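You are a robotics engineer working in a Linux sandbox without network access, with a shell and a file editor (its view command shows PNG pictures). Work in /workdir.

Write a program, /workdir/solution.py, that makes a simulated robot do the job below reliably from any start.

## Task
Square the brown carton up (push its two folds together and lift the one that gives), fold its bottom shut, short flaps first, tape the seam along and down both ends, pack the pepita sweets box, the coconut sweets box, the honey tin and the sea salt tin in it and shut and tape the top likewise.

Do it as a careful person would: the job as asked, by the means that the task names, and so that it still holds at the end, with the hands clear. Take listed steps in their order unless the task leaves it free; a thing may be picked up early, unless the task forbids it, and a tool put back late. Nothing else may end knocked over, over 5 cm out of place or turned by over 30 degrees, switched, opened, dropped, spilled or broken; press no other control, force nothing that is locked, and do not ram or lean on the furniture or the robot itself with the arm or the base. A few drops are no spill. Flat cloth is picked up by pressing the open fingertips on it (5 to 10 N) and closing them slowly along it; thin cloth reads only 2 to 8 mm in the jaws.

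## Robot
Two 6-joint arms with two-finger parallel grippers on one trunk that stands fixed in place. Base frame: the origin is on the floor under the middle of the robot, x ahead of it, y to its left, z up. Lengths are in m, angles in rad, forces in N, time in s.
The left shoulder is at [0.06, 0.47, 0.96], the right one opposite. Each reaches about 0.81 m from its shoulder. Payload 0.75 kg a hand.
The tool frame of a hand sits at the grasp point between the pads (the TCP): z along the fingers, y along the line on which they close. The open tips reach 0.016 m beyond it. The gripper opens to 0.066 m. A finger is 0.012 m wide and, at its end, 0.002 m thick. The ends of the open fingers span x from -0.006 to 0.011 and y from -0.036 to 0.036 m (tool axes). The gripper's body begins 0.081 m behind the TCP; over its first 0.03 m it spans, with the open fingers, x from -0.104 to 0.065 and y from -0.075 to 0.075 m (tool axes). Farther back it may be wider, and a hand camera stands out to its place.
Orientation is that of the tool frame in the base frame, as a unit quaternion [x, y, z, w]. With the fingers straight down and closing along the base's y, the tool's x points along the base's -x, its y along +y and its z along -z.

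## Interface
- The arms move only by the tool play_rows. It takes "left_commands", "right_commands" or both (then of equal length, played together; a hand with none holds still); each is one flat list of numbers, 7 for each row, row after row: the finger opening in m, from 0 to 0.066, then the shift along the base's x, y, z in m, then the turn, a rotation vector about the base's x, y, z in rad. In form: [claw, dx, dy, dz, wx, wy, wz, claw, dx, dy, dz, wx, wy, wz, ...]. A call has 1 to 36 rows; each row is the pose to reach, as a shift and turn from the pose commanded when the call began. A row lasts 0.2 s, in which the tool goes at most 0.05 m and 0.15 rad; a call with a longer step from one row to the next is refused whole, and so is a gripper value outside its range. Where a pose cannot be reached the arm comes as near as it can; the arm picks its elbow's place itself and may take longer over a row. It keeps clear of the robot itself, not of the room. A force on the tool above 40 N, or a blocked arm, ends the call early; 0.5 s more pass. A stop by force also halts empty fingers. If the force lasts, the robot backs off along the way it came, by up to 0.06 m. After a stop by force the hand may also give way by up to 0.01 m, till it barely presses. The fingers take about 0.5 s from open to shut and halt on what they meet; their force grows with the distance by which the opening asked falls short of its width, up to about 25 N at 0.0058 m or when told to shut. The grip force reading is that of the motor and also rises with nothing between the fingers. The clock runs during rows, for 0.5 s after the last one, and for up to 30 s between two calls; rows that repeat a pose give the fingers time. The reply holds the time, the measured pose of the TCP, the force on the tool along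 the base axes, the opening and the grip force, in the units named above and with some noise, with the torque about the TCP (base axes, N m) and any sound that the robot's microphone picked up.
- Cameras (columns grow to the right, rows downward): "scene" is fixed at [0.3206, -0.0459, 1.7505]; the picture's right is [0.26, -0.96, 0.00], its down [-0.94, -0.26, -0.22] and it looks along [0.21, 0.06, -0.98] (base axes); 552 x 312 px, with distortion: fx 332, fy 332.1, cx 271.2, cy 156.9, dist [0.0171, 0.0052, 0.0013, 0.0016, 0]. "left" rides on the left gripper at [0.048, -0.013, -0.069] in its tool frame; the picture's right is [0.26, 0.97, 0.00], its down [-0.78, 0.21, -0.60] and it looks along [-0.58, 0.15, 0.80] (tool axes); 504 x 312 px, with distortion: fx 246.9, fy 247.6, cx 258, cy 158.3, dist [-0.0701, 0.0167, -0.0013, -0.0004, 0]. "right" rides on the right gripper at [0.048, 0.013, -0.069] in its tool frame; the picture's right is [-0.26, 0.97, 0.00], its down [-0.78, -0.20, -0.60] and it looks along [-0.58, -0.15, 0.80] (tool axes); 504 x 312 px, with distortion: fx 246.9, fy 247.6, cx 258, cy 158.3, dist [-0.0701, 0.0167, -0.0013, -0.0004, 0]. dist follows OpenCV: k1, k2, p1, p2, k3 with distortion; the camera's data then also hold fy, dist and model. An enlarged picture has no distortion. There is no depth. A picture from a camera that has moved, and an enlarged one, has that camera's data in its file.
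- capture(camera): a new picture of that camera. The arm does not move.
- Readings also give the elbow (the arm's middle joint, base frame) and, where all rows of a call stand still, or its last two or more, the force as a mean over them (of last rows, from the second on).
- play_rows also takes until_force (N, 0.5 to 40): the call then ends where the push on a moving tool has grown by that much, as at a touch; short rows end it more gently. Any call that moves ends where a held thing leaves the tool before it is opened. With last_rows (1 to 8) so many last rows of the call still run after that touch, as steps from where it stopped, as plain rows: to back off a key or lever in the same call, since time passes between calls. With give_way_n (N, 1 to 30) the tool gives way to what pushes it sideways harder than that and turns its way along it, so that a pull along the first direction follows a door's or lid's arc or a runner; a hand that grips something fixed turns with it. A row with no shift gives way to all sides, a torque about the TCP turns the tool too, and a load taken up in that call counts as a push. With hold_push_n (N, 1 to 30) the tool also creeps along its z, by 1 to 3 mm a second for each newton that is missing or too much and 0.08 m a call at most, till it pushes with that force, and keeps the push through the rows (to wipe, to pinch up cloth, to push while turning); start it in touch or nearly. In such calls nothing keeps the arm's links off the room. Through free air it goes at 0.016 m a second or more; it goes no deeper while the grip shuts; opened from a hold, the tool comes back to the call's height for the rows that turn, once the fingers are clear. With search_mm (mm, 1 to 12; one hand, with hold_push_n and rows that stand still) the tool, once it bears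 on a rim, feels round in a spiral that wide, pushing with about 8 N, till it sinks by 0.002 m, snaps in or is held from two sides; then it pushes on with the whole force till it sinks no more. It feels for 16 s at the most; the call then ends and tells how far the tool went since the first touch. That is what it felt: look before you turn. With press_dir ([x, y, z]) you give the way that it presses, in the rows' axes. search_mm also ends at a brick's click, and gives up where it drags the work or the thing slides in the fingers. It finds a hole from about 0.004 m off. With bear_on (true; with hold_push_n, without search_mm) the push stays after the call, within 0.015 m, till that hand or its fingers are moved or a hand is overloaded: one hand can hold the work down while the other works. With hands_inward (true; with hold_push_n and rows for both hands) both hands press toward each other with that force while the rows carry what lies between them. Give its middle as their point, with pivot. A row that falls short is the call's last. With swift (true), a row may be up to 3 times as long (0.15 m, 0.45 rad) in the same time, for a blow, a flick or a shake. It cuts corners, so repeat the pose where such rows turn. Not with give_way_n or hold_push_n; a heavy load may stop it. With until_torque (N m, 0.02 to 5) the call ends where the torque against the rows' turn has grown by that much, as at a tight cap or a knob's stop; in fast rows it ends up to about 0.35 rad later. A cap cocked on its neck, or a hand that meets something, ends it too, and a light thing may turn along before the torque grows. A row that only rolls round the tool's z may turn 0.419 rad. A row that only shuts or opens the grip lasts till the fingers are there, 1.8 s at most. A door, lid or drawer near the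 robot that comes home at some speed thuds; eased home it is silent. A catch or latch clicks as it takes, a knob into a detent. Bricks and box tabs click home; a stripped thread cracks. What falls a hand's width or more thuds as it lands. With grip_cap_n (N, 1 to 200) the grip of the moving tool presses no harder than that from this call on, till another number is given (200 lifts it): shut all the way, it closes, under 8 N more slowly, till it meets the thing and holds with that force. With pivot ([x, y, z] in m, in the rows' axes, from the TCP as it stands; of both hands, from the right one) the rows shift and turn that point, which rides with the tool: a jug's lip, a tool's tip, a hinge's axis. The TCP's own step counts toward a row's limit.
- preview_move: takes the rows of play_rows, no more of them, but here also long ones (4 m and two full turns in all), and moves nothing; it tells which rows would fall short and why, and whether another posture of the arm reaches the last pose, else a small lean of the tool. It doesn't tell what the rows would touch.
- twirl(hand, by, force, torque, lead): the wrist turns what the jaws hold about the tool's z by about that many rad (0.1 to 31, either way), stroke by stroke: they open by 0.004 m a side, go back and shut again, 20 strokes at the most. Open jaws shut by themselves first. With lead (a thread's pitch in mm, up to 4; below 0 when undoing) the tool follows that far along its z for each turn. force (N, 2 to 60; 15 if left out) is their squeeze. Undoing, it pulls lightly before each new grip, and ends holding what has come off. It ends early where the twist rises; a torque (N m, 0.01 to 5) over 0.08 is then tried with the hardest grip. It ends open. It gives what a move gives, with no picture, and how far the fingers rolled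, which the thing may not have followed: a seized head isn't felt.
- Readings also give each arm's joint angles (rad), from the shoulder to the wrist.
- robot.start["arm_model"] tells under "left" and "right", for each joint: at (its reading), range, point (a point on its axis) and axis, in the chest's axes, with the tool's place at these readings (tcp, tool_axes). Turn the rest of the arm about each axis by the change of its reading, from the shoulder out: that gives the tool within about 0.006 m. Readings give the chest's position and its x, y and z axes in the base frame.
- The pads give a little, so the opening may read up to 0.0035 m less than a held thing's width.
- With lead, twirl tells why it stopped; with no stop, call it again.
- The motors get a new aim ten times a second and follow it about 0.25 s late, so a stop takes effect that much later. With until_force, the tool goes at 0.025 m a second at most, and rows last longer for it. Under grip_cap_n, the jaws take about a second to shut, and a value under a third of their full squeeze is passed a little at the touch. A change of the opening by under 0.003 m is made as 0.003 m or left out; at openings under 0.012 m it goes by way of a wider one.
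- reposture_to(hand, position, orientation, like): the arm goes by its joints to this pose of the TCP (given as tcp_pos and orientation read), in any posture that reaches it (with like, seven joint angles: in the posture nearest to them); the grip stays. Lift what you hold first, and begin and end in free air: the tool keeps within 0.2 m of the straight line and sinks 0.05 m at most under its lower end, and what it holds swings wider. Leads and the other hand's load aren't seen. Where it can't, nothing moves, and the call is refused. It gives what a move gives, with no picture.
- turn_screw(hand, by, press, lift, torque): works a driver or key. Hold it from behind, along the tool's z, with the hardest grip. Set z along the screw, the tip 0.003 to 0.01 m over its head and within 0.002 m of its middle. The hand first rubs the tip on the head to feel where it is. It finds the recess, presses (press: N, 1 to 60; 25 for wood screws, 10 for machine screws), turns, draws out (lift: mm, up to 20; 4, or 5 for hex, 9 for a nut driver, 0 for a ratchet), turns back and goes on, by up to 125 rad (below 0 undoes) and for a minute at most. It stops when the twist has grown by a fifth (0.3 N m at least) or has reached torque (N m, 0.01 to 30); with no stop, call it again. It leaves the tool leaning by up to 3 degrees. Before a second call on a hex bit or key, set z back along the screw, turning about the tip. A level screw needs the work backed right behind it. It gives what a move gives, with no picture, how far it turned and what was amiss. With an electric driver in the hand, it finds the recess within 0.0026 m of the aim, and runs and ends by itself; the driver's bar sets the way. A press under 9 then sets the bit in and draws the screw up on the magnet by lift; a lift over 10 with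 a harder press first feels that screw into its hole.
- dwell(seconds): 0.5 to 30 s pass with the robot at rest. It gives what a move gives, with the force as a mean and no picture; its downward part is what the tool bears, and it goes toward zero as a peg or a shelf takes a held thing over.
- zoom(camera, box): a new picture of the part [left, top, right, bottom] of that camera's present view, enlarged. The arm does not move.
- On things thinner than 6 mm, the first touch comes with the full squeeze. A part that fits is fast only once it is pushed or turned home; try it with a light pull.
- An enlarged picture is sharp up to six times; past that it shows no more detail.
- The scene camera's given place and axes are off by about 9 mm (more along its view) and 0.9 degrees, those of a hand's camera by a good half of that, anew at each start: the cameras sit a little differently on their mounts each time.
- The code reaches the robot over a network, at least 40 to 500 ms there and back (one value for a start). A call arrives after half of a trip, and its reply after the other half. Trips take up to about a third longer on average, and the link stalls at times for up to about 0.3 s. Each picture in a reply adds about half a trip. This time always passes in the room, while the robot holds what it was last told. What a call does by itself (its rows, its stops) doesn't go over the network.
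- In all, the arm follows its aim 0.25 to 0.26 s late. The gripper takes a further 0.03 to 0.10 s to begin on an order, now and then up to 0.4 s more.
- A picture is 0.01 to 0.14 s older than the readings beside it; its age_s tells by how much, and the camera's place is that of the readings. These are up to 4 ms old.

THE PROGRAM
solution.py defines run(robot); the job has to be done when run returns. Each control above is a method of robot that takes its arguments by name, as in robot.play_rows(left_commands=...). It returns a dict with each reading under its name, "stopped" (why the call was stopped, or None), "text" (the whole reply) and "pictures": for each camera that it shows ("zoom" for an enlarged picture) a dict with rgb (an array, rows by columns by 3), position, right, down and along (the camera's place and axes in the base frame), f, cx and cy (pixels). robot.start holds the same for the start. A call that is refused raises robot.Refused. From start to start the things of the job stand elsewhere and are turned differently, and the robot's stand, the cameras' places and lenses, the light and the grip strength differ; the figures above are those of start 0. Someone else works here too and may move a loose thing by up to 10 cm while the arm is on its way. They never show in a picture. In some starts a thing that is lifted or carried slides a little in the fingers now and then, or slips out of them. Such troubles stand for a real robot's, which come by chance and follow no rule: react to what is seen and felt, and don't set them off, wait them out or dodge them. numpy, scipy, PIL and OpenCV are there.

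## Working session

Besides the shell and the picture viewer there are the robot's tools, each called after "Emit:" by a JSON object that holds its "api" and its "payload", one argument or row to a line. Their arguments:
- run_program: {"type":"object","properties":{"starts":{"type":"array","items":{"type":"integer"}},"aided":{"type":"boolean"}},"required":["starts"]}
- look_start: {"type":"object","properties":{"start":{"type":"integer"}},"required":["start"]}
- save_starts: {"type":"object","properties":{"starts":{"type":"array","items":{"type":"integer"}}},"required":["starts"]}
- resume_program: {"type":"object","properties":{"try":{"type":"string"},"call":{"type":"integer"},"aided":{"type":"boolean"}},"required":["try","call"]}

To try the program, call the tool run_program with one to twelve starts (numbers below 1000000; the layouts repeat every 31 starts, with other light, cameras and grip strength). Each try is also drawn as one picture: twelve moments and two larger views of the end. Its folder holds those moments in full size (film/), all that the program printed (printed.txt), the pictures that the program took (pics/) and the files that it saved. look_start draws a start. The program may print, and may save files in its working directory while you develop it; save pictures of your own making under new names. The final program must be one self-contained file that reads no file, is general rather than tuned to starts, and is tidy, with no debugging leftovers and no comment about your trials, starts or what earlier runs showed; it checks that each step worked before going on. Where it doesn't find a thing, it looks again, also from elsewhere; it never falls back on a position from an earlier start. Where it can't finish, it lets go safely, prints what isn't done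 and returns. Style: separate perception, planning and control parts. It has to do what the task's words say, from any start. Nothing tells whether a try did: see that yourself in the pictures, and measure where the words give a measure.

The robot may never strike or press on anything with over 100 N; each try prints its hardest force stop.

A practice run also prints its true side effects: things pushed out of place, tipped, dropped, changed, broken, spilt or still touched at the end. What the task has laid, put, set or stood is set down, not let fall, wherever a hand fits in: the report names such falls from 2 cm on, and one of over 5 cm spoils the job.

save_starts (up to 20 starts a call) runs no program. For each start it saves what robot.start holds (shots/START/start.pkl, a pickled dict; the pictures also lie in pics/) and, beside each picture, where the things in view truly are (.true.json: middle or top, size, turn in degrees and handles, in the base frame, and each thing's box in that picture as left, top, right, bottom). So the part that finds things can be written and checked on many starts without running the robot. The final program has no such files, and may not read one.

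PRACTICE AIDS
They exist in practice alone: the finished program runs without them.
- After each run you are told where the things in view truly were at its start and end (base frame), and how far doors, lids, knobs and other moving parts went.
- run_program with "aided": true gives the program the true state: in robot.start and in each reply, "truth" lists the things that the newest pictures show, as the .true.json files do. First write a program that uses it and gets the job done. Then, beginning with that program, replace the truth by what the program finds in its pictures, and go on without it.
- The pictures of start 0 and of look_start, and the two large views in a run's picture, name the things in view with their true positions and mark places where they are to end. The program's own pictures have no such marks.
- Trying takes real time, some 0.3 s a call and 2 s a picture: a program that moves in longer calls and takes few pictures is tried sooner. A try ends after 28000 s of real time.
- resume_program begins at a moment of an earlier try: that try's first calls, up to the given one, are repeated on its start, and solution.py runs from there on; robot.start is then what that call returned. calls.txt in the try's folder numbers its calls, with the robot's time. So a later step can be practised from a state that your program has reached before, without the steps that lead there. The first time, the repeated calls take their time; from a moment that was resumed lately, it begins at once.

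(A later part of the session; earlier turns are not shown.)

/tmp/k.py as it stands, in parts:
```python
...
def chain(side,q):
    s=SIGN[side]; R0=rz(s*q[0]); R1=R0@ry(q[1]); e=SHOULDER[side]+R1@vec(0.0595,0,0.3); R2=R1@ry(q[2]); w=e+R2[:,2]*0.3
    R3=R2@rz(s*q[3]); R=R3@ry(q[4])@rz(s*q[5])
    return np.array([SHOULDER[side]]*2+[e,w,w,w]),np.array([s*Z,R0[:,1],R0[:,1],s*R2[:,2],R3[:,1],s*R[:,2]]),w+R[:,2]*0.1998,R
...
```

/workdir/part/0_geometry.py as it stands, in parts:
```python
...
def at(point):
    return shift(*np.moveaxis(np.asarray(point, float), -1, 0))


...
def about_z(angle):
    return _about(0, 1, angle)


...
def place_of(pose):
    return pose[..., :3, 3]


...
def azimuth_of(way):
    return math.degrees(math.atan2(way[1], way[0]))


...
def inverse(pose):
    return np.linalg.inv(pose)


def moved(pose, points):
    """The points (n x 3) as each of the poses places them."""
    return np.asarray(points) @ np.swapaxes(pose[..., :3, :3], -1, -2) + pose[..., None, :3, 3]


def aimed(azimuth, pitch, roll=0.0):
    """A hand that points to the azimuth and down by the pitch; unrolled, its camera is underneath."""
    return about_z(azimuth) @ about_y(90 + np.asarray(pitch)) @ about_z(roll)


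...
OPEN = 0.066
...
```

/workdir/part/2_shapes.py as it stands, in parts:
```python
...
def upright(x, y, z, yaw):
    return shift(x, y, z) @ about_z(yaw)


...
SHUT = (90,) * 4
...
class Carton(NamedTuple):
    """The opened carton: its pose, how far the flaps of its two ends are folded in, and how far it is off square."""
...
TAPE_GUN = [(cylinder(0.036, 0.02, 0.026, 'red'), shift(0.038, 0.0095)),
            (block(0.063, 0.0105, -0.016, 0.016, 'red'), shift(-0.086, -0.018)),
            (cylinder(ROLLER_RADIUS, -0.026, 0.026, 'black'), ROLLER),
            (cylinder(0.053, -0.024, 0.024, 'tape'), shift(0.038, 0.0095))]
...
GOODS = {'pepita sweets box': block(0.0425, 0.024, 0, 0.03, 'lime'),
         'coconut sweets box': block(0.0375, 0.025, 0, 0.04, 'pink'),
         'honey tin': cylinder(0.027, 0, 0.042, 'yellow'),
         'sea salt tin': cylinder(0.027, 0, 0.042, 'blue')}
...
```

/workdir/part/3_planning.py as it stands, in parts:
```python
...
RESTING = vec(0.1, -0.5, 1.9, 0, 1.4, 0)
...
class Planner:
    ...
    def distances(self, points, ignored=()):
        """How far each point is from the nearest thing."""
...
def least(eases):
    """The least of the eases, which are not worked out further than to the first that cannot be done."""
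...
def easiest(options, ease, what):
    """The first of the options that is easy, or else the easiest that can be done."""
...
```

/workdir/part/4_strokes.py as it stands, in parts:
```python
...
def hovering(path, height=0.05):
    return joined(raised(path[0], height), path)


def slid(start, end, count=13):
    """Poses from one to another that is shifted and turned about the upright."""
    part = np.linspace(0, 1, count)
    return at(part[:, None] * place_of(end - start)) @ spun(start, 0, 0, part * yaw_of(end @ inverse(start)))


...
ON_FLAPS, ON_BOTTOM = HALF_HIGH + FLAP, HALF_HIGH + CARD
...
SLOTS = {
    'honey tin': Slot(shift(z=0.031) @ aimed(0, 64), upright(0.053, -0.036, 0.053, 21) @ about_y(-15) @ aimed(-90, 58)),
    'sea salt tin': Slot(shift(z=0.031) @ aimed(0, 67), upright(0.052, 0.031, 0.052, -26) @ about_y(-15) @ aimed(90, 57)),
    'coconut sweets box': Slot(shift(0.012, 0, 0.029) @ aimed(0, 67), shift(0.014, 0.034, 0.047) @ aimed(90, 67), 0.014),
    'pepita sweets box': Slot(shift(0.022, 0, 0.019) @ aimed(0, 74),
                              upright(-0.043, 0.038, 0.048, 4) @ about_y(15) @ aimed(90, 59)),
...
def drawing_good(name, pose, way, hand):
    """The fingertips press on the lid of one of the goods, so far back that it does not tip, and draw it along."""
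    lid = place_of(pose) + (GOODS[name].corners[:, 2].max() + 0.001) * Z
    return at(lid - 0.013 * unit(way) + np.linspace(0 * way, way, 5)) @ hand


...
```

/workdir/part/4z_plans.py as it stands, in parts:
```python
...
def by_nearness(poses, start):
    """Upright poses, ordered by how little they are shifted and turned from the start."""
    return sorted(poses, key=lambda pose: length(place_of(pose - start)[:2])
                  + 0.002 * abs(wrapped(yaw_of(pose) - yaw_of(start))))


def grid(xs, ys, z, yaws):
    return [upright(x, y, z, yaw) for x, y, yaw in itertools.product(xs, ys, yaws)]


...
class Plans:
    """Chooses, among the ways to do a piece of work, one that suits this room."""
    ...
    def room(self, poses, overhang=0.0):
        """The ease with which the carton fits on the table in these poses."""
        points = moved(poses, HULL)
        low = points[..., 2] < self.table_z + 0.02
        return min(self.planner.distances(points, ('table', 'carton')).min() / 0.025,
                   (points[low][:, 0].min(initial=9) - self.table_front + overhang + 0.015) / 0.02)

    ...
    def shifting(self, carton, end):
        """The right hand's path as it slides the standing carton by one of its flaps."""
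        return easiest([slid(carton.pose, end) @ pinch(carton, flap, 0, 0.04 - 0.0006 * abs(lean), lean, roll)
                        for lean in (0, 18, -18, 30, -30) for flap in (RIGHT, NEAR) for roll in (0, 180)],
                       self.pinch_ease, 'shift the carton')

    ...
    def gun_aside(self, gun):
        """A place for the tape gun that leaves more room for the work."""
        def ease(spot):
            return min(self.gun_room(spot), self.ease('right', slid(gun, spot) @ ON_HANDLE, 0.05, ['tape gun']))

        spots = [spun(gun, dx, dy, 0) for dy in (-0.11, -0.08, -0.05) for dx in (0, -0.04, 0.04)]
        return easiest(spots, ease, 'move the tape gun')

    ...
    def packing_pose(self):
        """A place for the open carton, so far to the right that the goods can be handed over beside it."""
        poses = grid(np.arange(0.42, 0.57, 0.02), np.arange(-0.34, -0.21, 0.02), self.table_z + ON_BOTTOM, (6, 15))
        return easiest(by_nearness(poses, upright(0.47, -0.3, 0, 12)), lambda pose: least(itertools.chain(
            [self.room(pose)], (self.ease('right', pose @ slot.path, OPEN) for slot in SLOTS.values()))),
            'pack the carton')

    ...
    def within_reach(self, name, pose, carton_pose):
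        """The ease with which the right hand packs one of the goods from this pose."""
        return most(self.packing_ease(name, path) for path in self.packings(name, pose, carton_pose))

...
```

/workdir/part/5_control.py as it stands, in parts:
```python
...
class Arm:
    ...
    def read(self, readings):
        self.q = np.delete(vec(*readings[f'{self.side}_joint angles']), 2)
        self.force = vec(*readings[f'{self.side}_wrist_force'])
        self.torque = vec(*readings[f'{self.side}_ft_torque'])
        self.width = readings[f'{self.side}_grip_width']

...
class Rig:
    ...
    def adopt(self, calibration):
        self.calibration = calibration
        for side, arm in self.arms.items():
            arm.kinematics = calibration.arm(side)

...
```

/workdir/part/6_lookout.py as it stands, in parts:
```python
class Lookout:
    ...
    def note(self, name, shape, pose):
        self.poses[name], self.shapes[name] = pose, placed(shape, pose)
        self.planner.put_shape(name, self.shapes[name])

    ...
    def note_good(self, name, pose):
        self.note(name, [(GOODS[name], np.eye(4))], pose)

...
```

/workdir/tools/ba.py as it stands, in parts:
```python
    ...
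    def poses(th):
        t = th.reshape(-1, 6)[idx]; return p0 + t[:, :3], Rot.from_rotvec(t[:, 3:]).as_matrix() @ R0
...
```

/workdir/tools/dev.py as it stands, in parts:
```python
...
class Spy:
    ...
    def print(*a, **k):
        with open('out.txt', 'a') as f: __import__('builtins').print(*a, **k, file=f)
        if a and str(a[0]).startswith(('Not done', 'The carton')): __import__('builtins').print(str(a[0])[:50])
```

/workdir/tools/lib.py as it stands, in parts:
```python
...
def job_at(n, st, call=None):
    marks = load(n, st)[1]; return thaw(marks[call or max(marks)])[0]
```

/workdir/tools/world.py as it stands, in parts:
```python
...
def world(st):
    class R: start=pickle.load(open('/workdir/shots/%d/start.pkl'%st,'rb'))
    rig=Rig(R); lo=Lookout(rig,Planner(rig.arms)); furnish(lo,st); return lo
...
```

```bash
cd /workdir; sed -n 185,330p part/4z_plans.py
```

```text
        return tape_legs(easiest((10, 7, 4, 0), ease, 'tape the seam'))

    def turning(self, start):
        """Where the carton is set down once it is turned over, and each hand's path in two parts."""
        def paths(name, end):
            side = STROKES[name].side
            return [(start @ path, turning_over(side, path, start, end, sense))
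                    for path in STROKES[name].paths for sense in (1, -1)[:1 + (side == 'right')]]

        def ease(name, parts):
            return self.stroke_ease(STROKES[name], joined(*parts))

        names, steps = ('bear the carton', 'turn the carton'), np.arange(-0.06, 0.061, 0.02)
        below = raised(start, ON_BOTTOM - ON_FLAPS)
        end = easiest(by_nearness(np.array(grid(steps, steps, 0, [0])) @ below, below), lambda end: least(itertools.chain(
            [self.room(end, 0.01)], (1.5 * most(ease(name, parts) for parts in paths(name, end)) for name in names))),
            'turn the carton over')
        return end, {STROKES[name].side: easiest(paths(name, end), lambda parts: ease(name, parts), name)
                     for name in names}

    def packing_pose(self):
        """A place for the open carton, so far to the right that the goods can be handed over beside it."""
        poses = grid(np.arange(0.42, 0.57, 0.02), np.arange(-0.34, -0.21, 0.02), self.table_z + ON_BOTTOM, (6, 15))
        return easiest(by_nearness(poses, upright(0.47, -0.3, 0, 12)), lambda pose: least(itertools.chain(
            [self.room(pose)], (self.ease('right', pose @ slot.path, OPEN) for slot in SLOTS.values()))),
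            'pack the carton')

    def packing_ease(self, name, path):
        return min(self.ease('right', joined(backed(path[0], 0.06), path), OPEN, [*GOODS, 'carton']),
                   self.ease('right', joined(backed(path[0], 0.06), path[:2]), OPEN, [name]))

    def packings(self, name, pose, carton_pose):
        return [packing(name, same, carton_pose) for same in alike(name, pose)]

    def within_reach(self, name, pose, carton_pose):
        """The ease with which the right hand packs one of the goods from this pose."""
        return most(self.packing_ease(name, path) for path in self.packings(name, pose, carton_pose))

    def pack(self, name, pose, carton_pose):
        return easiest(self.packings(name, pose, carton_pose), lambda path: self.packing_ease(name, path),
                       f'pack the {name}')

    def handing_ease(self, name, path):
        return self.ease('left', in_and_out(path), OPEN, [name])

    def grips(self, name, pose):
        """The ways for the left hand to take one of the goods: each a pose that looks the same, and a hold."""
        return [(same, hold) for hold in holds_on(name) for same in alike(name, pose)
                if self.handing_ease(name, hovering([same @ hold], 0.065)[::-1]) > 0.3]

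    def drawing_good(self, name, pose):
        """The left hand's path to draw one of the goods nearer that it cannot take where it is."""
        def slides_freely(way):
            outline = moved(slid(pose, at(way) @ pose, 7), GOODS[name].edges[:, 0])
            feet = (outline + outline.mean(1, keepdims=True)) / 2
            feet[..., 2] = pose[2, 3] - 0.004
            return (self.planner.distances(outline + 0.006 * Z, [name]).min() > 0.003
                    and self.planner.distances(feet, [name]).max() < 0)

        outward = azimuth_of(place_of(pose - self.planner.arms['left'].kinematics.mount))
        ways = [-far * about_z(outward + aside)[:3, 0] for far in (0.09, 0.06, 0.04) for aside in (0, 25, -25, 50, -50)]
        ways = sorted(filter(slides_freely, ways), key=lambda way: not self.grips(name, at(way) @ pose))
        return easiest((drawing_good(name, pose, way, aimed(outward + aside, pitch))
                        for way in ways for pitch in (64, 56, 48) for aside in (0, 20, -20)),
                       lambda path: 3 * self.ease('left', hovering(path), 0.026, [name]), f'get at the {name}')

    def handing_over(self, name, pose, carton_pose):
        """The left hand's path as it sets one of the goods down where the right hand gets at it."""
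        def paths(spot):
            outline = moved(spot, GOODS[name].edges[:, 0])
            if (self.planner.distances(outline, ('table', name)).min() > 0.012
                    and self.within_reach(name, spot, carton_pose) > 0.5):
                ends = [spot] if name.endswith('box') else []
                for (same, hold), turn in itertools.product(grips, (0, 180) if ends else (0, 20, -20)):
                    end = (spot if ends else at(place_of(spot - same)) @ same) @ about_z(turn)
                    yield lifted_across(same, end) @ hold

        grips = self.grips(name, pose)
        spots = grid(np.arange(max(0.33, self.table_front + 0.05), 0.56, 0.03), np.arange(-0.12, 0.08, 0.02),
                     self.table_z, (-20, 0, 20, 40) if name.endswith('box') else [0])
        return easiest((path for spot in by_nearness(spots, upright(0.38, -0.02, 0, 5)) for path in paths(spot)),
                       lambda path: 1.5 * self.handing_ease(name, path), f'hand the {name} over')
```

```bash
cd /workdir; sed -n 1,110p part/4z_plans.py; sed -n 285,335p part/4_strokes.py
```

```text
HULL = np.array(list(itertools.product(np.linspace(-0.105, 0.105, 7), np.linspace(-0.075, 0.075, 5),
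                                       (-ON_FLAPS, -ON_BOTTOM, 0.03, ON_FLAPS))))


def by_nearness(poses, start):
    """Upright poses, ordered by how little they are shifted and turned from the start."""
    return sorted(poses, key=lambda pose: length(place_of(pose - start)[:2])
                  + 0.002 * abs(wrapped(yaw_of(pose) - yaw_of(start))))


def grid(xs, ys, z, yaws):
    return [upright(x, y, z, yaw) for x, y, yaw in itertools.product(xs, ys, yaws)]


def in_and_out(path):
    """A hand's path with its way in before it grasps, and its way out after it has let go."""
    return joined(backed(path[0], 0.06), path, backed(path[-1], 0.06))


class Plans:
    """Chooses, among the ways to do a piece of work, one that suits this room."""

    def __init__(self, planner, table_z, table_front):
        self.planner, self.table_z, self.table_front = planner, table_z, table_front

    def ease(self, side, path, opening=0.0, touching=('carton',), carried=()):
        return self.planner.rated(side, path, opening, touching, carried)[0]

    def room(self, poses, overhang=0.0):
        """The ease with which the carton fits on the table in these poses."""
        points = moved(poses, HULL)
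        low = points[..., 2] < self.table_z + 0.02
        return min(self.planner.distances(points, ('table', 'carton')).min() / 0.025,
                   (points[low][:, 0].min(initial=9) - self.table_front + overhang + 0.015) / 0.02)

    def retreat(self, side, pose, opening):
        """The pose to which a hand best goes straight to get clear of whatever it is at."""
        def gain(end):
            q = self.planner.arms[side].postures_at(np.linspace(pose, end, 8))
            in_reach = ((q[1:] > JOINT_LOW) & (q[1:] < JOINT_HIGH)).all()
            gaps = self.planner.clearance(side, q, opening, other_arm=True) if in_reach else -1
            return np.minimum(gaps, 0.03).mean() - 0.02 * length(place_of(end - pose))

        return max((raised(backed(pose, back), up) for back in (0, 0.03, 0.07) for up in (0, 0.03, 0.07, 0.15)), key=gain)

    def stroke_ease(self, stroke, path):
        return self.ease(stroke.side, path, stroke.opening, ('carton', 'tape gun')[:1 + bool(stroke.carried)],
                         stroke.carried)

    def stroke(self, name, pose):
        return easiest(STROKES[name].paths, lambda path: self.stroke_ease(STROKES[name], pose @ path), name)

    def work_ease(self, pose, late=False):
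        """The ease of shutting and taping the carton in this pose, and of turning it over if it stands on its flaps.

        Late in the work, when its short flaps are folded, it may overhang the table but must leave reach to spare.
        """
        on_flaps = pose[2, 3] - self.table_z > 0.1
        strokes = [(stroke, spun(pose, 0.008 * late, 0, 0) if stroke.carried else pose)
                   for name, stroke in (STROKES if on_flaps else SEALING).items() if not (late and name in SHORT_FOLDS)]
        return least(itertools.chain([self.room(pose, 0.02 * (late or not on_flaps))], (
            most(self.stroke_ease(stroke, place @ path) for path in stroke.paths) for stroke, place in strokes)))

    def work_pose(self, height, late=False):
        poses = grid(np.arange(0.38, 0.58, 0.015), np.arange(-0.22, -0.03, 0.02), self.table_z + height,
                     range(-24, 10, 3))
        return easiest(by_nearness(poses, upright(0.44, -0.1, 0, -4)), lambda pose: self.work_ease(pose, late),
                       'work on the carton')

    def stand_up_paths(self, lying, standing, twists=(0,)):
        """The right hand's paths to stand the carton up. A twisted pinch first turns the carton as it lies."""
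        for twist in twists:
            edge = place_of(lying.pose @ pinch(lying, NEAR, 0, 0.012, 0, 0))
            poses = standing_up(at(edge) @ about_z(twist) @ at(-edge) @ lying.pose, standing)
            if self.room(poses[1:], 0.05) > 0.2:
                for roll, (lean, along) in itertools.product((0, 180), PINCH_LEANS):
                    yield poses @ pinch(lying, NEAR, along, 0.022, lean, roll)

    def stand_up(self, lying, standing):
        return easiest(self.stand_up_paths(lying, standing, (0, -8, -15, 8)), lambda path: 1.5 * self.pinch_ease(path),
                       'stand the carton up')

    def pinch_ease(self, path):
        return self.ease('right', joined(backed(path[0], 0.045), path), 0.04)

    def fold_ease(self, side, path):
        return min(self.ease(side, path) / 0.45, 1)

    def dragging_flat(self, flat):
        """The right hand's path to bring the flat carton where both hands get at its folds, or None if they do."""
        def ease(pose):
            corners = moved(pose @ FLAT_CARTON[0][1], FLAT_CARTON[0][0].edges[:, 0])
            return least(itertools.chain(
                [(moved(pose, [(0, -0.17, 0)])[0, 0] - self.table_front - 0.07) / 0.01,
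                 1 if pose is flat else self.planner.distances(corners, ('table', 'carton')).min() / 0.02],
                (most(self.fold_ease(side, opening_up(side, hold, pose)) for hold in FOLD_HOLDS) for side in SIDES)))

        steps = np.arange(-0.12, 0.121, 0.02)
        pose = easiest([flat] + by_nearness(np.array(grid(steps, steps, 0, [0])) @ flat, flat), ease, 'open the carton')
        if pose is not flat:
            return easiest([slid(flat, pose) @ pressing_flat(lean) for lean in (0, 10, 20)],
                           lambda path: self.ease('right', hovering(path), OPEN), 'move the flat carton')
        return None

    def squaring(self, flat, standing):
        """Where to slide the opened carton so that it can be stood up, and each hand's hold in its fold."""
        holds = {side: [(hold, later) for hold in FOLD_HOLDS if self.fold_ease(side, opening_up(side, hold, flat)) > 0.2
                        for later in (hold, (52, 18, hold[2]), (54, 30, hold[2]))] for side in SIDES}

        def eases(bed):
STROKES = {
    **SEALING,
    'bear the carton': Stroke('left', 0, [pivoting(yaw, pitch) for pitch in (14, 22, 30) for yaw in (-90, -75, -60)]),
    'turn the carton': Stroke('right', OPEN, [driving(pitch) for pitch in (12, 20, 28)]),
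}


class Slot(NamedTuple):
    """How the right hand holds one of the goods, in that thing's frame, and where in the carton it lets go."""

    hold: np.ndarray
    end: np.ndarray
    shove: float = 0.0     # so far it comes along the floor at the last, which closes up what is there

    @property
    def path(self):
        lowest = shift(-self.shove, 0, -ON_BOTTOM) @ self.end
        inward = np.outer((-0.45, -0.4, -0.08, 0), place_of(lowest))
        return joined(shift(*inward.T[:2], (0.17, 0.13, 0.08, 0)) @ lowest, shift(self.shove) @ lowest)


# The hand is wider than the carton. So it holds the goods by their tops, and leans over the middle to clear the flaps.
# The low box goes to the near end, where the flap is bent far in.
SLOTS = {
    'honey tin': Slot(shift(z=0.031) @ aimed(0, 64), upright(0.053, -0.036, 0.053, 21) @ about_y(-15) @ aimed(-90, 58)),
    'sea salt tin': Slot(shift(z=0.031) @ aimed(0, 67), upright(0.052, 0.031, 0.052, -26) @ about_y(-15) @ aimed(90, 57)),
    'coconut sweets box': Slot(shift(0.012, 0, 0.029) @ aimed(0, 67), shift(0.014, 0.034, 0.047) @ aimed(90, 67), 0.014),
    'pepita sweets box': Slot(shift(0.022, 0, 0.019) @ aimed(0, 74),
                              upright(-0.043, 0.038, 0.048, 4) @ about_y(15) @ aimed(90, 59)),
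}


def holds_on(name):
    """The ways for a hand to hold one of the goods firmly, in that thing's frame."""
    middle = raised(at(GOODS[name].corners.mean(0)), 0.002)
    return [middle @ aimed(0, pitch, roll) for roll in (0, 180) for pitch in (75, 60, 48)]


def alike(name, pose):
    """The poses in which one of the goods looks the same."""
    return pose @ about_z(np.arange(0, 360, 20 if name.endswith('tin') else 180))


def drawing_good(name, pose, way, hand):
    """The fingertips press on the lid of one of the goods, so far back that it does not tip, and draw it along."""
    lid = place_of(pose) + (GOODS[name].corners[:, 2].max() + 0.001) * Z
    return at(lid - 0.013 * unit(way) + np.linspace(0 * way, way, 5)) @ hand


def lifted_across(start, end, height=0.065):
    return joined(start, raised(slid(start, end, 7), height), end)
```

```bash
cd /workdir; cat /tmp/ho.py; cat tools/world.py | head -90; sed -n 1,150p part/7_job.py
```

```text
exec(open('/workdir/tools/world.py').read())
rng=np.random.default_rng(int(sys.argv[1])); N=int(sys.argv[2])
cals=[job_at(r,s).rig.calibration for r,s in ((90,33),(90,39),(90,10),(89,19))]
for st in map(int,sys.argv[3:]):
    outs=[]
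    for k in range(N):
        lo=world(st); lo.rig.adopt(cals[rng.integers(4)]); pl=lo.planner; P=Plans(pl,.73,lo.table_front)
        for a in lo.rig.arms.values(): a.q=a.goal_q=RESTING
        d=shift(*rng.normal(0,.012,2))
        for n in GOODS: lo.note_good(n,spun(d@lo.poses[n],*rng.normal(0,.001,2),rng.normal(0,2)))
        lo.note('board',BOARD,d@lo.poses['board']); lo.note('tape gun',TAPE_GUN,P.gun_aside(lo.poses['tape gun']))
        C=Carton(spun(P.packing_pose(),*rng.normal(0,.004,2),rng.normal(0,2)),lower=SHUT); lo.note('carton',C.shape,C.pose); o=''
        for n in SLOTS:
            for tr in range(4):
              pose=lo.poses[n]
              try:
                if P.within_reach(n,pose,C.pose)<.4:
                    try: path=P.handing_over(n,pose,C.pose); o+='h'
                    except NoWay:
                        o+='G'*bool(P.grips(n,pose)); path=P.drawing_good(n,pose); o+='d%.0f'%np.degrees(np.arcsin(-path[0,2,2]))
                        pose=path[-1]@inverse(path[0])@pose; lo.note_good(n,pose); o+='(%.0f)'%(1e3*length(place_of(path[-1]-path[0])))
                        path=P.handing_over(n,pose,C.pose)
                    pose=path[-1]@inverse(path[0])@pose; lo.note_good(n,pose)
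                else: o+='.'
                P.pack(n,pose,C.pose); break
              except NoWay as e: o+='!'
            lo.forget(n)
        outs.append(o)
    print(st,' '.join(outs),flush=True)
exec(open('/workdir/tools/lib.py').read())
def layout(st):
    """true-ish layout of a saved start"""
    if st>=100:
        P,front=layout(st%20); g=np.random.default_rng(st); c=P['carton']@shift(y=-.1); d=shift(g.uniform(-.01,.01),g.uniform(-.02,.02))
        B=upright(min(c[0,3]+g.uniform(0,.11),.65),c[1,3]+g.uniform(.33,.37),.73,g.uniform(0,360)); B[0,3]=max(B[0,3],front+.15)
        P={n:d@(B@inverse(P['board'])@p if n in GOODS or n=='board' else p) for n,p in P.items()}
        P['carton']=d@upright(*place_of(c),g.uniform(-9,22))@shift(y=.1)
        return P,front+d[0,3]
    f='/workdir/shots/%d/layout.pkl'%st
    if os.path.exists(f): return pickle.load(open(f,'rb'))
    S=pickle.load(open('/workdir/shots/%d/start.pkl'%st,'rb')); T={}
    for c in ('left','right','scene'):
        T.update({t['name']:t for t in json.load(open('/workdir/shots/%d/pics/000_%s.true.json'%(st,c)))['things']})
    v=View(S['pictures']['scene'],'scene'); v.balls=tuple(map(np.concatenate,zip(*[Arm(s,S).balls() for s in SIDES]))); v.screens=[PLATFORM]
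    P={n:upright(*T[n]['centre'][:2],.738,T[n]['yaw']) for n in GOODS}
    t=T.get('brown carton')
    P['carton']=upright(*t['centre'][:2],.73,t['yaw']+90)@shift(y=.1) if t else located(FLAT_CARTON,[v],vec(.56,-.06,.73),.08,range(-30,31,5))[0]
    c=place_of(P['carton']@shift(y=-.1)); t=T.get('red tape gun')
    P['tape gun']=upright(*t['centre'],t['yaw']) if t else located(TAPE_GUN,[v],c+[.04,-.38,.029],.08,range(-8,13,4))[0]
    P['board']=upright(*np.mean([place_of(P[n]) for n in GOODS],0)[:2],.73,T['honey tin']['yaw'])
    front={2:.33,19:.235,18:.21,4:.21,5:.33,13:.27}.get(st) or table_extent([v],.73)[0]
    pickle.dump((P,front),open(f,'wb')); return P,front
def furnish(lookout,st):
    P,front=layout(st); pl=lookout.planner; y=(P['carton']@shift(y=-.1))[1,3]
    lookout.table_z,lookout.table_front=.73,front
    pl.put('table',[(front,y-.65,0),(1.4,y+.55,.73)]); pl.put('leaflet',[(-.005,y-.25,0),(.2,y+.25,.33)],shift(front+.41,0,.73)@about_y(29))
    for n,p in P.items(): lookout.note(n,{'carton':FLAT_CARTON,'tape gun':TAPE_GUN,'board':BOARD}.get(n) or [(GOODS[n],np.eye(4))],p)
def world(st):
    class R: start=pickle.load(open('/workdir/shots/%d/start.pkl'%st,'rb'))
    rig=Rig(R); lo=Lookout(rig,Planner(rig.arms)); furnish(lo,st); return lo
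def why(pl,s,path,opening=.02,touching=('carton',),carried=()):
    """digit = ease; r reach, s singular, 4/6 -> f/t, c collision, e elbow"""
    e=pl.rated(s,path,opening,touching,carried)[0]
    if e>0: return str(min(9,int(e*10)))
    path=joined(path); out=[]
    for q in pl.arms[s].kinematics.postures(filled_in([joined(path[0],path)],.02,6)[0]):
        if not np.isfinite(q).all() or q[:,2].min()<.38: return '.'
        sl=np.r_[np.minimum(q-JOINT_LOW,JOINT_HIGH-q).min(0)-.03-(abs(np.diff(q,axis=0)).max(0)>3),abs(q[:,4]).min()-STRAIGHT_WRIST,pl.clearance(s,q,opening,touching,carried=carried).min()]
        out.append((sl.min(),'wSefbtsc'[sl.argmin()]))
    return max(out)[1]

def blame(pl,s,path,opening=.02,touching=('carton',),carried=()):
    path=joined(path); out=[]; K=pl.arms[s].kinematics
    for q in K.postures(filled_in([joined(path[0],path)],.02,6)[0]):
        if not np.isfinite(q).all(): return 'unreachable %s'%np.isfinite(q).all(1).mean()
        sl=np.r_[np.minimum(q-JOINT_LOW,JOINT_HIGH-q).min(0)-.03,2*(abs(q[:,4]).min()-STRAIGHT_WRIST),1-abs(np.diff(q,axis=0)).max()]/.25
        c,r=K.balls(q,opening,carried); G={}
        for n in pl.boxes.keys()-set(touching):
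            g=pl.distances(c,pl.boxes.keys()-{n})-r; g[...,r<=.01]+=.02*bool(touching); G[n]=(round(g.min()*1e3),np.unravel_index(g.argmin(),g.shape))
        n=min(G,key=lambda n:G[n][0]); out.append((round(sl.min(),2),'wSefbtsj'[sl.argmin()],n,G[n][0],'ball%d@%d/%d'%(G[n][1][1],G[n][1][0],len(q))))
    return ' '.join(map(str,max(out)))
# ======================================================================================================
# The job
# ======================================================================================================

TRIES = 8


class Job:
    def __init__(self, robot):
        self.rig = Rig(robot)
        self.planner = Planner(self.rig.arms)
        self.lookout = Lookout(self.rig, self.planner)
        self.left, self.right = self.rig.arms.values()
        self.plans = Plans(self.planner, NOMINAL_TABLE_Z, 0.0)
        self.carton = self.gun_home = self.gun_place = None
        self.gun_fallen = False
        self.setbacks = self.strips = 0

    def attempt(self, step, *arguments):
        """Do a step. After a setback the hands withdraw, and the step begins again from what is seen then."""
        for self.setbacks in range(TRIES):
            try:
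                step(*arguments)
                return True
            except Setback as setback:
                print(f'Setback: {setback}')
                self.withdraw()
        return False

    def withdraw(self, sides=SIDES):
        for side in sides:
            arm = self.rig.arms[side]
            with contextlib.suppress(Setback):
                if arm.width > arm.opening + 0.0005:
                    self.rig.grip(side, min(arm.width + 0.02, OPEN))
                arm.hold_nothing()
                self.rig.move(side, self.plans.retreat(side, arm.goal, arm.opening), 0.06)
            with contextlib.suppress(Setback):
                self.lookout.go(side, RESTING)

    def approach(self, side, path, opening, touching=('carton',)):
        """Bring a hand to the start of a path, in a posture from which it can follow all of it."""
        ease, q = self.planner.rated(side, path, opening, touching)
        if ease < -0.3:
            raise Setback(f'the {side} hand has no room or reach')
        self.rig.arms[side].opening = opening
        self.lookout.go(side, q)

    def grasp(self, side, name, path, opening, width, force=200, clear=0.06, leeway=0.007):
        """Close a hand on a thing of about this width at the start of the path along which it is to go."""
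        self.approach(side, joined(backed(path[0], clear), path), opening, [name, 'carton'])
        self.rig.move(side, backed(path[0], 0.8 * clear))
        self.rig.settle(side)
        self.lookout.confirm(name, [side], leeway)
        self.rig.move(side, path[0], 0.06)
        self.rig.settle(side)
        if name in GOODS:
            self.lookout.confirm(name, [side])
        self.rig.grip(side, 0, force)
        if abs(self.rig.arms[side].width + 0.002 - width) > 0.005:
            raise Setback(f'the {side} hand has missed the {name}')

    def let_go(self, side, opening, clear=0.06):
        self.rig.grip(side, opening)
        self.rig.move(side, backed(self.rig.arms[side].goal, clear))

    def drag(self, side, name, path, opening, force=6, pinching=False):
        """Press the fingertips on a thing and draw it along. Gives the shift."""
        self.approach(side, hovering(path), opening, [name])
        self.rig.settle(side)
        self.lookout.confirm(name, [side], 0.015)
        self.rig.move(side, path[0], 0.06)
        self.rig.move(side, path[0], push=-force * Z)
        if pinching:
            self.rig.grip(side, 0)
        self.rig.move(side, path, 0.06, -force * Z)
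        if pinching:
            self.rig.grip(side, opening)
        self.rig.move(side, raised(path[-1], 0.05))
        return path[-1] @ inverse(path[0])

    def squeeze(self, paths, force, speed=0.05):
        """Lead both hands along their paths while they push toward each other. Gives their distance."""
        toward = unit(place_of(joined(paths['right'])[-1] - joined(paths['left'])[-1]))
        self.rig.follow(paths, speed, {'left': force * toward, 'right': -force * toward})
        return length(place_of(self.left.pose - self.right.pose))

    def look_around(self):
        self.lookout.survey()
        self.plans = Plans(self.planner, self.lookout.table_z, self.lookout.table_front)
        self.gun_home = self.gun_place = self.lookout.poses['tape gun']

    def find_carton(self, *how, **options):
        self.lookout.note('carton', self.carton.shape, self.carton.pose)
        self.carton = self.lookout.find_carton(self.carton, *how, **options)

    def find_released_carton(self):
        """Look for the carton when nothing holds its long flaps, which may have sprung up again."""
        held = self.carton
        self.note_flaps({flap: min(held.upper[flap], SPRUNG) for flap in (LEFT, RIGHT)})
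        self.find_carton(others=[held] * (held.upper != self.carton.upper))

    def find_gun(self):
        """The tape gun's pose. If it has fallen, it is first brought back to its place and onto its plate."""
        if not self.gun_fallen:
            yaws = yaw_of(self.lookout.poses['tape gun']) + np.arange(-50, 51, 10)
            with contextlib.suppress(Unseen):
                return self.lookout.find('tape gun', TAPE_GUN, ['right'], yaws, 0.17, 0.43)
        self.gun_fallen = True
        for _ in range(12):
            gun, rest = self.lookout.find_fallen_gun(self.gun_place)
            if rest == 'plate' and length(place_of(gun - self.gun_place)) < 0.1 and abs(yaw_of(gun)) < 30:
                self.gun_fallen = False
                return gun
            try:
                self.fetch_gun(gun, rest)
            except NoWay:
                raise
            except Setback as setback:
                print(f'Setback: {setback}')
            self.withdraw(['right'])
        raise Setback('the tape gun cannot be set right')

    def fetch_gun(self, gun, rest):
        """Slide and tip a fallen tape gun by its handle, or draw it nearer if that is out of reach."""
        try:
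            spot, path = self.plans.righting_gun(gun, rest, self.gun_place)
        except NoWay:
            path, boss_up = self.plans.drawing_gun(gun, rest, self.gun_place), rest == 'plate'
            drawn = self.drag('right', 'tape gun', path, 0.05 if boss_up else 0.035, 6 if boss_up else 10, boss_up)
            self.lookout.note('tape gun', resting_gun(rest), drawn @ gun)
            return
        self.grasp('right', 'tape gun', path, 0.052, 0.024 if rest in ('plate', 'hub') else 0.034, leeway=0.014)
        self.lookout.note('tape gun', GUN_IN_ANY_REST, spot)
        self.rig.move('right', path, 0.06)
        self.let_go('right', 0.052)

    def slide_gun(self, gun, spot):
        path = slid(gun, spot) @ ON_HANDLE
        self.grasp('right', 'tape gun', path, 0.05, 0.024)
        self.rig.move('right', path)
        self.let_go('right', 0.05)
        self.lookout.note('tape gun', TAPE_GUN, spot)

    def make_room(self):
        gun = self.find_gun()
        self.gun_place = self.plans.gun_aside(gun)
        self.slide_gun(gun, self.gun_place)

    def feel_table(self, poses):
```

```bash
cd /workdir; sed -n 110,150p part/4z_plans.py; grep -n "def note" -A12 part/6_lookout.py | head -50; grep -n "def find_good" -A32 part/6_lookout.py; grep -n "def find_packed" -A22 part/6_lookout.py; grep -n "^def easiest" -B22 -A22 part/3_planning.py; grep -n "def rated" -A28 part/3_planning.py; grep -n "def put" -A25 part/3_planning.py
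```

```text
        def eases(bed):
            yield self.room(standing_up(bed @ LYING, standing), 0.04)
            yield 2 * most(map(self.pinch_ease, self.stand_up_paths(Carton(bed @ LYING), standing)))
            for side in SIDES:
                yield most(self.fold_ease(side, squaring(side, hold, flat, bed)) for hold in holds[side])

        beds = grid(np.arange(0.4, 0.57, 0.02), np.arange(-0.24, -0.05, 0.03), self.table_z, (-24, -12, 0, 12))
        bed = easiest([flat] + by_nearness(np.array(beds) @ shift(y=0.1), flat), lambda bed: least(eases(bed)),
                      'square the carton up')
        return bed, {side: easiest(holds[side], lambda hold: self.fold_ease(side, squaring(side, hold, flat, bed)),
                                   'hold the folds') for side in SIDES}

    def shifting(self, carton, end):
        """The right hand's path as it slides the standing carton by one of its flaps."""
        return easiest([slid(carton.pose, end) @ pinch(carton, flap, 0, 0.04 - 0.0006 * abs(lean), lean, roll)
                        for lean in (0, 18, -18, 30, -30) for flap in (RIGHT, NEAR) for roll in (0, 180)],
                       self.pinch_ease, 'shift the carton')

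    def gun_room(self, poses):
        return min(self.planner.distances(moved(poses, GUN_CORNERS), ('table', 'tape gun')).min() / 0.03,
                   (poses[..., 0, 3].min() - self.table_front - 0.03) / 0.02)

    def gun_aside(self, gun):
        """A place for the tape gun that leaves more room for the work."""
        def ease(spot):
            return min(self.gun_room(spot), self.ease('right', slid(gun, spot) @ ON_HANDLE, 0.05, ['tape gun']))

        spots = [spun(gun, dx, dy, 0) for dy in (-0.11, -0.08, -0.05) for dx in (0, -0.04, 0.04)]
        return easiest(spots, ease, 'move the tape gun')

    def hoisting_spot(self, gun, carton_pose):
        """Where to slide the tape gun, well away from the table's edge, to be hoisted and carried through the stroke."""
        def eases(spot):
            there, back = carrying_gun(spot, carton_pose)
            yield self.gun_room(slid(gun, spot, 4)[1:])
            yield self.ease('right', joined(slid(gun, spot), hoisting(spot)) @ ON_HANDLE, 0.03, ['tape gun'])
            yield 2 * self.ease('right', there, 0.03, ['tape gun'], CARRIED_GUN)
            yield 2 * self.ease('right', back, 0.03, ['tape gun'], CARRIED_GUN)
            yield 4 * self.ease('right', joined(hoisting(spot) @ ON_HANDLE, there, carton_pose @ taping(), back),
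                                0.03, ['tape gun', 'carton'])

13:    def note(self, name, shape, pose):
14-        self.poses[name], self.shapes[name] = pose, placed(shape, pose)
15-        self.planner.put_shape(name, self.shapes[name])
16-
17-    def forget(self, name):
18-        self.shapes.pop(name, None)
19-        self.planner.forget(name)
20-
21-    def lose(self, name, point):
22-        """A thing has fallen from over a point, so it is next looked for around there."""
23-        self.forget(name)
24-        self.poses[name] = upright(max(point[0], self.table_front + 0.15), point[1], self.poses[name][2, 3], 0)
25-
--
147:    def note_good(self, name, pose):
148-        self.note(name, [(GOODS[name], np.eye(4))], pose)
149-
150-    def find_packed(self, name):
151-        """Look down into the carton for one of the goods."""
152-        middle = place_of(self.poses['carton'])
153-        views = self.screened(self.views_of(middle, 0.13, ['right'], steepness=0.97), name)
154-        pose, match = located([(GOODS[name], np.eye(4))], views, middle + (0.01 - ON_BOTTOM) * Z, 0.08, yaws_of(name),
155-                              height_doubt=0.004)
156-        print('packed %.2f' % match, end=' ')  # dev
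157-        if match < 0.35:
158-            raise Unseen(f'the {name} is neither on the table nor in the carton')
159-        self.poses[name] = pose
136:    def find_good(self, name, hands):
137-        """Look for one of the goods, which stands on the board or on the table."""
138-        for _ in range(2):
139-            pose = self.find(name, [(GOODS[name], np.eye(4))], hands, yaws_of(name), 0.06)
140-            on_board = np.abs(place_of(inverse(self.poses['board']) @ pose)).max() < 0.1
141-            rise = self.table_z + BOARD_HEIGHT * on_board - pose[2, 3]
142-            if abs(rise) < 0.002:
143-                return pose
144-            self.note_good(name, raised(pose, rise))
145-        return self.poses[name]
146-
147-    def note_good(self, name, pose):
148-        self.note(name, [(GOODS[name], np.eye(4))], pose)
149-
150-    def find_packed(self, name):
151-        """Look down into the carton for one of the goods."""
152-        middle = place_of(self.poses['carton'])
153-        views = self.screened(self.views_of(middle, 0.13, ['right'], steepness=0.97), name)
154-        pose, match = located([(GOODS[name], np.eye(4))], views, middle + (0.01 - ON_BOTTOM) * Z, 0.08, yaws_of(name),
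155-                              height_doubt=0.004)
156-        print('packed %.2f' % match, end=' ')  # dev
157-        if match < 0.35:
158-            raise Unseen(f'the {name} is neither on the table nor in the carton')
159-        self.poses[name] = pose
160-        self.forget(name)
161-
162-    def gun_give(self, slides=(0,)):
163-        """How the tape gun has given in the right hand's fingers."""
164-        gun = self.rig.arms['right'].pose @ inverse(ON_HANDLE)
165-        give = gun_give(self.scene_view(place_of(gun @ shift(max(slides) / 2 - 0.03)), 0.125), gun, slides)
166-        if give is None:
167-            raise Unseen('the tape gun is not to be seen in the hand')
168-        return give
150:    def find_packed(self, name):
151-        """Look down into the carton for one of the goods."""
152-        middle = place_of(self.poses['carton'])
153-        views = self.screened(self.views_of(middle, 0.13, ['right'], steepness=0.97), name)
154-        pose, match = located([(GOODS[name], np.eye(4))], views, middle + (0.01 - ON_BOTTOM) * Z, 0.08, yaws_of(name),
155-                              height_doubt=0.004)
156-        print('packed %.2f' % match, end=' ')  # dev
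157-        if match < 0.35:
158-            raise Unseen(f'the {name} is neither on the table nor in the carton')
159-        self.poses[name] = pose
160-        self.forget(name)
161-
162-    def gun_give(self, slides=(0,)):
163-        """How the tape gun has given in the right hand's fingers."""
164-        gun = self.rig.arms['right'].pose @ inverse(ON_HANDLE)
165-        give = gun_give(self.scene_view(place_of(gun @ shift(max(slides) / 2 - 0.03)), 0.125), gun, slides)
166-        if give is None:
167-            raise Unseen('the tape gun is not to be seen in the hand')
168-        return give
169-
170-    def gun_slide(self):
171-        """How far the tape gun has slid along its handle, if that is more than it gives anyway."""
172-        slide = gun_slide(self.rig.view('right'), self.rig.arms['right'].pose @ inverse(ON_HANDLE))
137-
138-
139-def least(eases):
140-    """The least of the eases, which are not worked out further than to the first that cannot be done."""
141-    lowest = 1.0
142-    for ease in eases:
143-        lowest = min(lowest, ease)
144-        if lowest <= 0:
145-            break
146-    return lowest
147-
148-
149-def most(eases):
150-    """The greatest of the eases, which are not worked out further than to the first easy one."""
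151-    greatest = -9.0
152-    for ease in eases:
153-        greatest = max(greatest, ease)
154-        if greatest > EASY:
155-            break
156-    return greatest
157-
158-
159:def easiest(options, ease, what):
160-    """The first of the options that is easy, or else the easiest that can be done."""
161-    best, best_ease = None, 0.0
162-    for option in options:
163-        own = ease(option)
164-        if own > EASY:
165-            return option
166-        if own > best_ease * 1.1:
167-            best, best_ease = option, own
168-    if not best_ease:
169-        raise NoWay(f'no room or reach to {what}')
170-    return best
171-
172-
70:    def rated(self, side, path, opening, touching=(), carried=()):
71-        """The ease of a hand's path, up to 1 and below 0 if it cannot be done, and the posture to begin in."""
72-        path = np.reshape(path, (-1, 4, 4))
73-        arm, options = self.arms[side], [(-9.0, -9.0, None)]
74-        for q in arm.kinematics.postures(filled_in([np.concatenate([path[:1], path])], 0.02, 6)[0]):
75-            if np.isfinite(q).all():
76-                slack = min((q - JOINT_LOW).min() - 0.03, (JOINT_HIGH - q).min() - 0.03,
77-                            2 * (np.abs(q[:, 4]).min() - STRAIGHT_WRIST), 1 - np.abs(np.diff(q, axis=0)).max())
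78-                ease = min(slack / 0.25, 1)
79-                if ease > -1:
80-                    ease = min(ease, self.clearance(side, q, opening, touching, carried=carried).min() / 0.02)
81-                options.append((ease - 0.02 * np.abs(q[0] - arm.q).max(), ease, q[0]))
82-        return max(options, key=lambda option: option[0])[1:]
83-
84-    def route(self, side, goal):
85-        """Postures that lead through free air from the arm's present one to the goal."""
86-        arm = self.arms[side]
87-        ends = np.array([arm.goal_q, goal])
88-        end_gaps = self.gaps(side, ends, arm.opening, other_arm=True)
89-
90-        def free(q, margin):
91-            near_ends = (end_gaps - 0.003 + 0.03 * length(q[:, None] - ends)[..., None]).min(1)
92-            return (self.gaps(side, q, arm.opening, other_arm=True) > np.minimum(margin, near_ends)).all(1)
93-
94-        for count, margin in ((0, 0.028), (150, 0.028), (400, 0.022), (700, 0.012), (700, 0.003)):
95-            nodes = ends[0] + self.random.uniform(-0.2, 1.2, (count, 1)).clip(0, 1) * (ends[1] - ends[0])
96-            nodes += self.random.normal(size=(count, 6)) * self.random.uniform(0.05, 0.7, (count, 1))
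97-            usable = ((nodes > JOINT_LOW + 0.1) & (nodes < JOINT_HIGH - 0.1)).all(1) & (np.abs(nodes[:, 4]) > 0.35)
98-            nodes = np.vstack([ends, nodes[usable & free(nodes, margin + 0.01)]])
34:    def put(self, name, corners, pose=np.eye(4)):
35-        low, high = np.min(corners, 0), np.max(corners, 0)
36-        self.boxes[name] = [(inverse(pose @ at((low + high) / 2)), (high - low) / 2)]
37-
38:    def put_shape(self, name, shape):
39-        self.boxes[name] = [(inverse(pose @ at(solid.corners.mean(0))), np.ptp(solid.corners, axis=0) / 2)
40-                            for solid, pose in shape]
41-
42-    def forget(self, name):
43-        self.boxes.pop(name, None)
44-
45-    def distances(self, points, ignored=()):
46-        """How far each point is from the nearest thing."""
47-        nearest = np.full(points.shape[:-1], np.inf)
48-        for name in self.boxes.keys() - set(ignored):
49-            for into, half in self.boxes[name]:
50-                beyond = np.abs(points @ into[:3, :3].T + into[:3, 3]) - half
51-                nearest = np.minimum(nearest, length(np.maximum(beyond, 0)) + np.minimum(beyond.max(-1), 0))
52-        return nearest
53-
54-    def gaps(self, side, q, opening, touching=(), other_arm=False, carried=()):
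55-        """For each posture, how far each of the arm's balls is from the room, from the arm and from the other arm."""
56-        arm = self.arms[side]
57-        centres, radii = arm.kinematics.balls(q, opening, carried or arm.carried)
58-        gaps = self.distances(centres, touching) + 0.02 * bool(touching) * (radii <= 0.01)
59-        foot = length(centres[..., 9:, :] - place_of(arm.kinematics.mount) + 0.1 * Z) - 0.115
60-        upper_arm = (length(centres[..., 9:, None, :] - centres[..., None, :4, :]) - radii[:4]).min(-1)
61-        gaps[..., 9:] = np.min([gaps[..., 9:], foot, upper_arm], 0)
62-        if other_arm:
63-            others, other_radii = self.arms[SIDES[side == 'left']].balls()
```

```bash
cd /workdir; tools/mk >/dev/null; cat > /tmp/near.py <<'EOF'
exec(open('/workdir/tools/world.py').read())
import time
st=int(sys.argv[1]); rng=np.random.default_rng(st); N=int(sys.argv[2])
cal=job_at(90,33).rig.calibration
lo=world(st); lo.rig.adopt(cal); pl=lo.planner; P=Plans(pl,.73,lo.table_front)
for a in lo.rig.arms.values(): a.q=a.goal_q=RESTING
lo.note('tape gun',TAPE_GUN,P.gun_aside(lo.poses['tape gun']))
C=Carton(P.packing_pose(),lower=SHUT); home=dict(lo.poses)
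def ok(f,*a):
    try: f(*a); return True
    except NoWay: return False
def clear(n,pose):
    def ease(end):
        lo.note('carton',C.shape,end)
        try:
            e=least(itertools.chain([P.room(end)],(P.ease('right',end@s.path,OPEN) for s in SLOTS.values())))
            if e>0: e=min(e,2*P.within_reach(n,pose,end))
        finally: lo.note('carton',C.shape,C.pose)
        return e
    ends=grid(np.arange(.40,.6,.02),np.arange(-.42,-.15,.02),.73+ON_BOTTOM,(6,15))
    end=easiest(by_nearness(ends,C.pose),ease,'x'); P.shifting(C,end); return end
def rdrag(n,pose):
    away=azimuth_of(place_of(pose-C.pose))
    ways=[far*about_z(away+aside)[:3,0] for far in (.06,) for aside in (0,30,-30,60,-60,90,-90)]
    def free(way): return pl.distances(moved(slid(pose,at(way)@pose,7)[2:],GOODS[n].edges[:,0])+.006*Z,[n]).min()>.003
    return easiest((drawing_good(n,pose,w,aimed(az,p)) for w in ways if free(w) for p in (75,64,52) for az in range(-90,150,30)),lambda path:3*P.ease('right',hovering(path),.026,[n]),'x')
for k in range(N):
    n=list(SLOTS)[rng.integers(4)]
    lo.note('carton',C.shape,C.pose)
    while 1:
        pose=upright(*(place_of(C.pose)[:2]+rng.uniform((-.16,-.05),(.16,.22))),.73,rng.uniform(-30,50))
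        g=pl.distances(moved(pose,GOODS[n].edges[:,0]),('table',n)).min()
        if .003<g<.07 and abs(place_of(inverse(C.pose)@pose)[:2]/(.1,.07)).max()>1 and pose[0,3]>lo.table_front+.03: break
    lo.note_good(n,pose); o=''
    if P.within_reach(n,pose,C.pose)>.4: o='direct'
    elif ok(P.handing_over,n,pose,C.pose): o='hand'
    else:
        o+='w%.1f '%P.within_reach(n,pose,C.pose)
        o+='L' if ok(P.drawing_good,n,pose) else '-'
        t=time.time()
        try: o+=' C%s'%(place_of(clear(n,pose)-C.pose)[:2]*100).round()
        except NoWay: o+=' -'
        o+=' %.0fs'%(time.time()-t); t=time.time()
        o+=' R' if ok(rdrag,n,pose) else ' -'
        o+=' %.0fs'%(time.time()-t)
    print(st,n[:5],(place_of(inverse(C.pose)@pose)[:2]*100).round(),'gap %.0f'%(g*1e3),o,flush=True)
    lo.note_good(n,home[n])
EOF
nproc; for s in 12 3 8 19; do timeout 280 python3 /tmp/near.py $s 14 > /tmp/near$s.txt 2>&1 & done; wait; cat /tmp/near{12,3,8,19}.txt
```

```text
2
12 cocon [-6. 15.] gap 38 w-0.5 L C[ 0. -2.] 8s R 0s
12 sea s [17.  8.] gap 38 w-1.0 - C[ 0. -4.] 3s - 0s
12 pepit [17. 11.] gap 24 w-9.0 - - 5s R 0s
12 sea s [13. 12.] gap 29 w0.1 - C[0. 0.] 0s R 0s
12 sea s [15.  5.] gap 14 w-1.0 - C[ 0. -8.] 4s - 0s
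12 honey [16. 10.] gap 34 w-1.2 - C[ 0. -2.] 0s - 0s
12 pepit [-2. 15.] gap 29 w0.0 L C[ 0. -2.] 0s R 0s
12 honey [15. 10.] gap 29 w-1.0 - C[ 0. -2.] 1s - 0s
12 sea s [ 3. 16.] gap 61 direct
12 cocon [ 5. 15.] gap 40 w0.2 - C[ 0. -2.] 0s R 0s
12 sea s [13. 17.] gap 70 direct
12 honey [11. 14.] gap 36 direct
12 pepit [ 3. 13.] gap 20 w-0.9 - C[ 0. -4.] 0s R 0s
12 sea s [17. 10.] gap 41 w-1.0 - C[ 0. -4.] 1s R 0s
3 pepit [ 7. 14.] gap 21 w-0.7 - C[ 2. -2.] 0s R 0s
3 honey [-3. 14.] gap 38 direct
3 pepit [ 3. 16.] gap 36 direct
3 sea s [ 8. 12.] gap 16 w-0.6 - C[ 2. -2.] 1s R 0s
3 pepit [13. 16.] gap 61 w-9.0 - - 5s R 0s
3 sea s [-0. 12.] gap 19 w-0.4 - C[ 0. -2.] 1s R 0s
3 pepit [12. 13.] gap 29 w-0.8 - C[ 0. -2.] 0s R 0s
3 honey [-1. 12.] gap 16 w-0.2 - C[ 0. -2.] 0s R 0s
3 pepit [ 5. 15.] gap 44 w-0.2 - C[ 0. -2.] 0s R 0s
3 cocon [13. 18.] gap 67 direct
3 pepit [14. 14.] gap 53 w-9.0 - - 3s R 0s
3 cocon [ 0. 15.] gap 29 direct
3 honey [10. 17.] gap 68 direct
3 honey [ 4. 16.] gap 56 direct
8 cocon [16. -1.] gap 5 w-1.5 - C[-6. -2.] 2s - 0s
8 sea s [-5. 13.] gap 25 w-0.2 - C[ 0. -2.] 1s R 0s
8 sea s [ 1. 11.] gap 13 w-0.6 - C[ 2. -2.] 2s R 0s
8 cocon [12. 19.] gap 63 w-9.0 - - 5s R 0s
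8 honey [ 4. 15.] gap 46 direct
8 sea s [-5. 14.] gap 37 direct
8 cocon [ 6. 12.] gap 15 w-1.3 - C[ 4. -4.] 1s R 0s
8 cocon [18. 11.] gap 17 w-9.0 - - 3s R 0s
8 pepit [14. 18.] gap 67 w-9.0 - - 2s R 0s
8 sea s [ 1. 12.] gap 21 w-0.3 - C[ 0. -2.] 0s R 0s
8 cocon [ 2. 13.] gap 16 w-1.0 - C[ 0. -4.] 0s R 0s
8 cocon [ 4. 14.] gap 21 w-1.3 - C[ 0. -4.] 0s R 0s
8 honey [-10.  13.] gap 30 direct
8 cocon [-16.   1.] gap 10 w-0.8 - C[6. 2.] 1s R 0s
19 cocon [-2. 15.] gap 46 w0.1 L C[ 0. -2.] 0s R 0s
19 sea s [15.  3.] gap 17 w-1.3 - C[-6.  0.] 4s - 0s
19 sea s [ 1. 12.] gap 24 w-0.2 - C[ 0. -2.] 1s R 0s
19 cocon [ 3. 16.] gap 58 w0.1 L C[ 0. -2.] 0s R 0s
19 cocon [ 3. 18.] gap 46 direct
19 sea s [-12.  12.] gap 27 direct
19 pepit [ 9. 19.] gap 37 direct
19 honey [-12.  14.] gap 46 direct
19 honey [-8. 16.] gap 58 direct
19 cocon [-3. 22.] gap 20 direct
19 cocon [-10.  25.] gap 15 direct
19 pepit [14. 15.] gap 40 w-0.6 - - 7s R 0s
19 pepit [-3. 11.] gap 7 w-1.3 - C[ 0. -6.] 2s R 0s
19 pepit [-9. 16.] gap 42 direct
```

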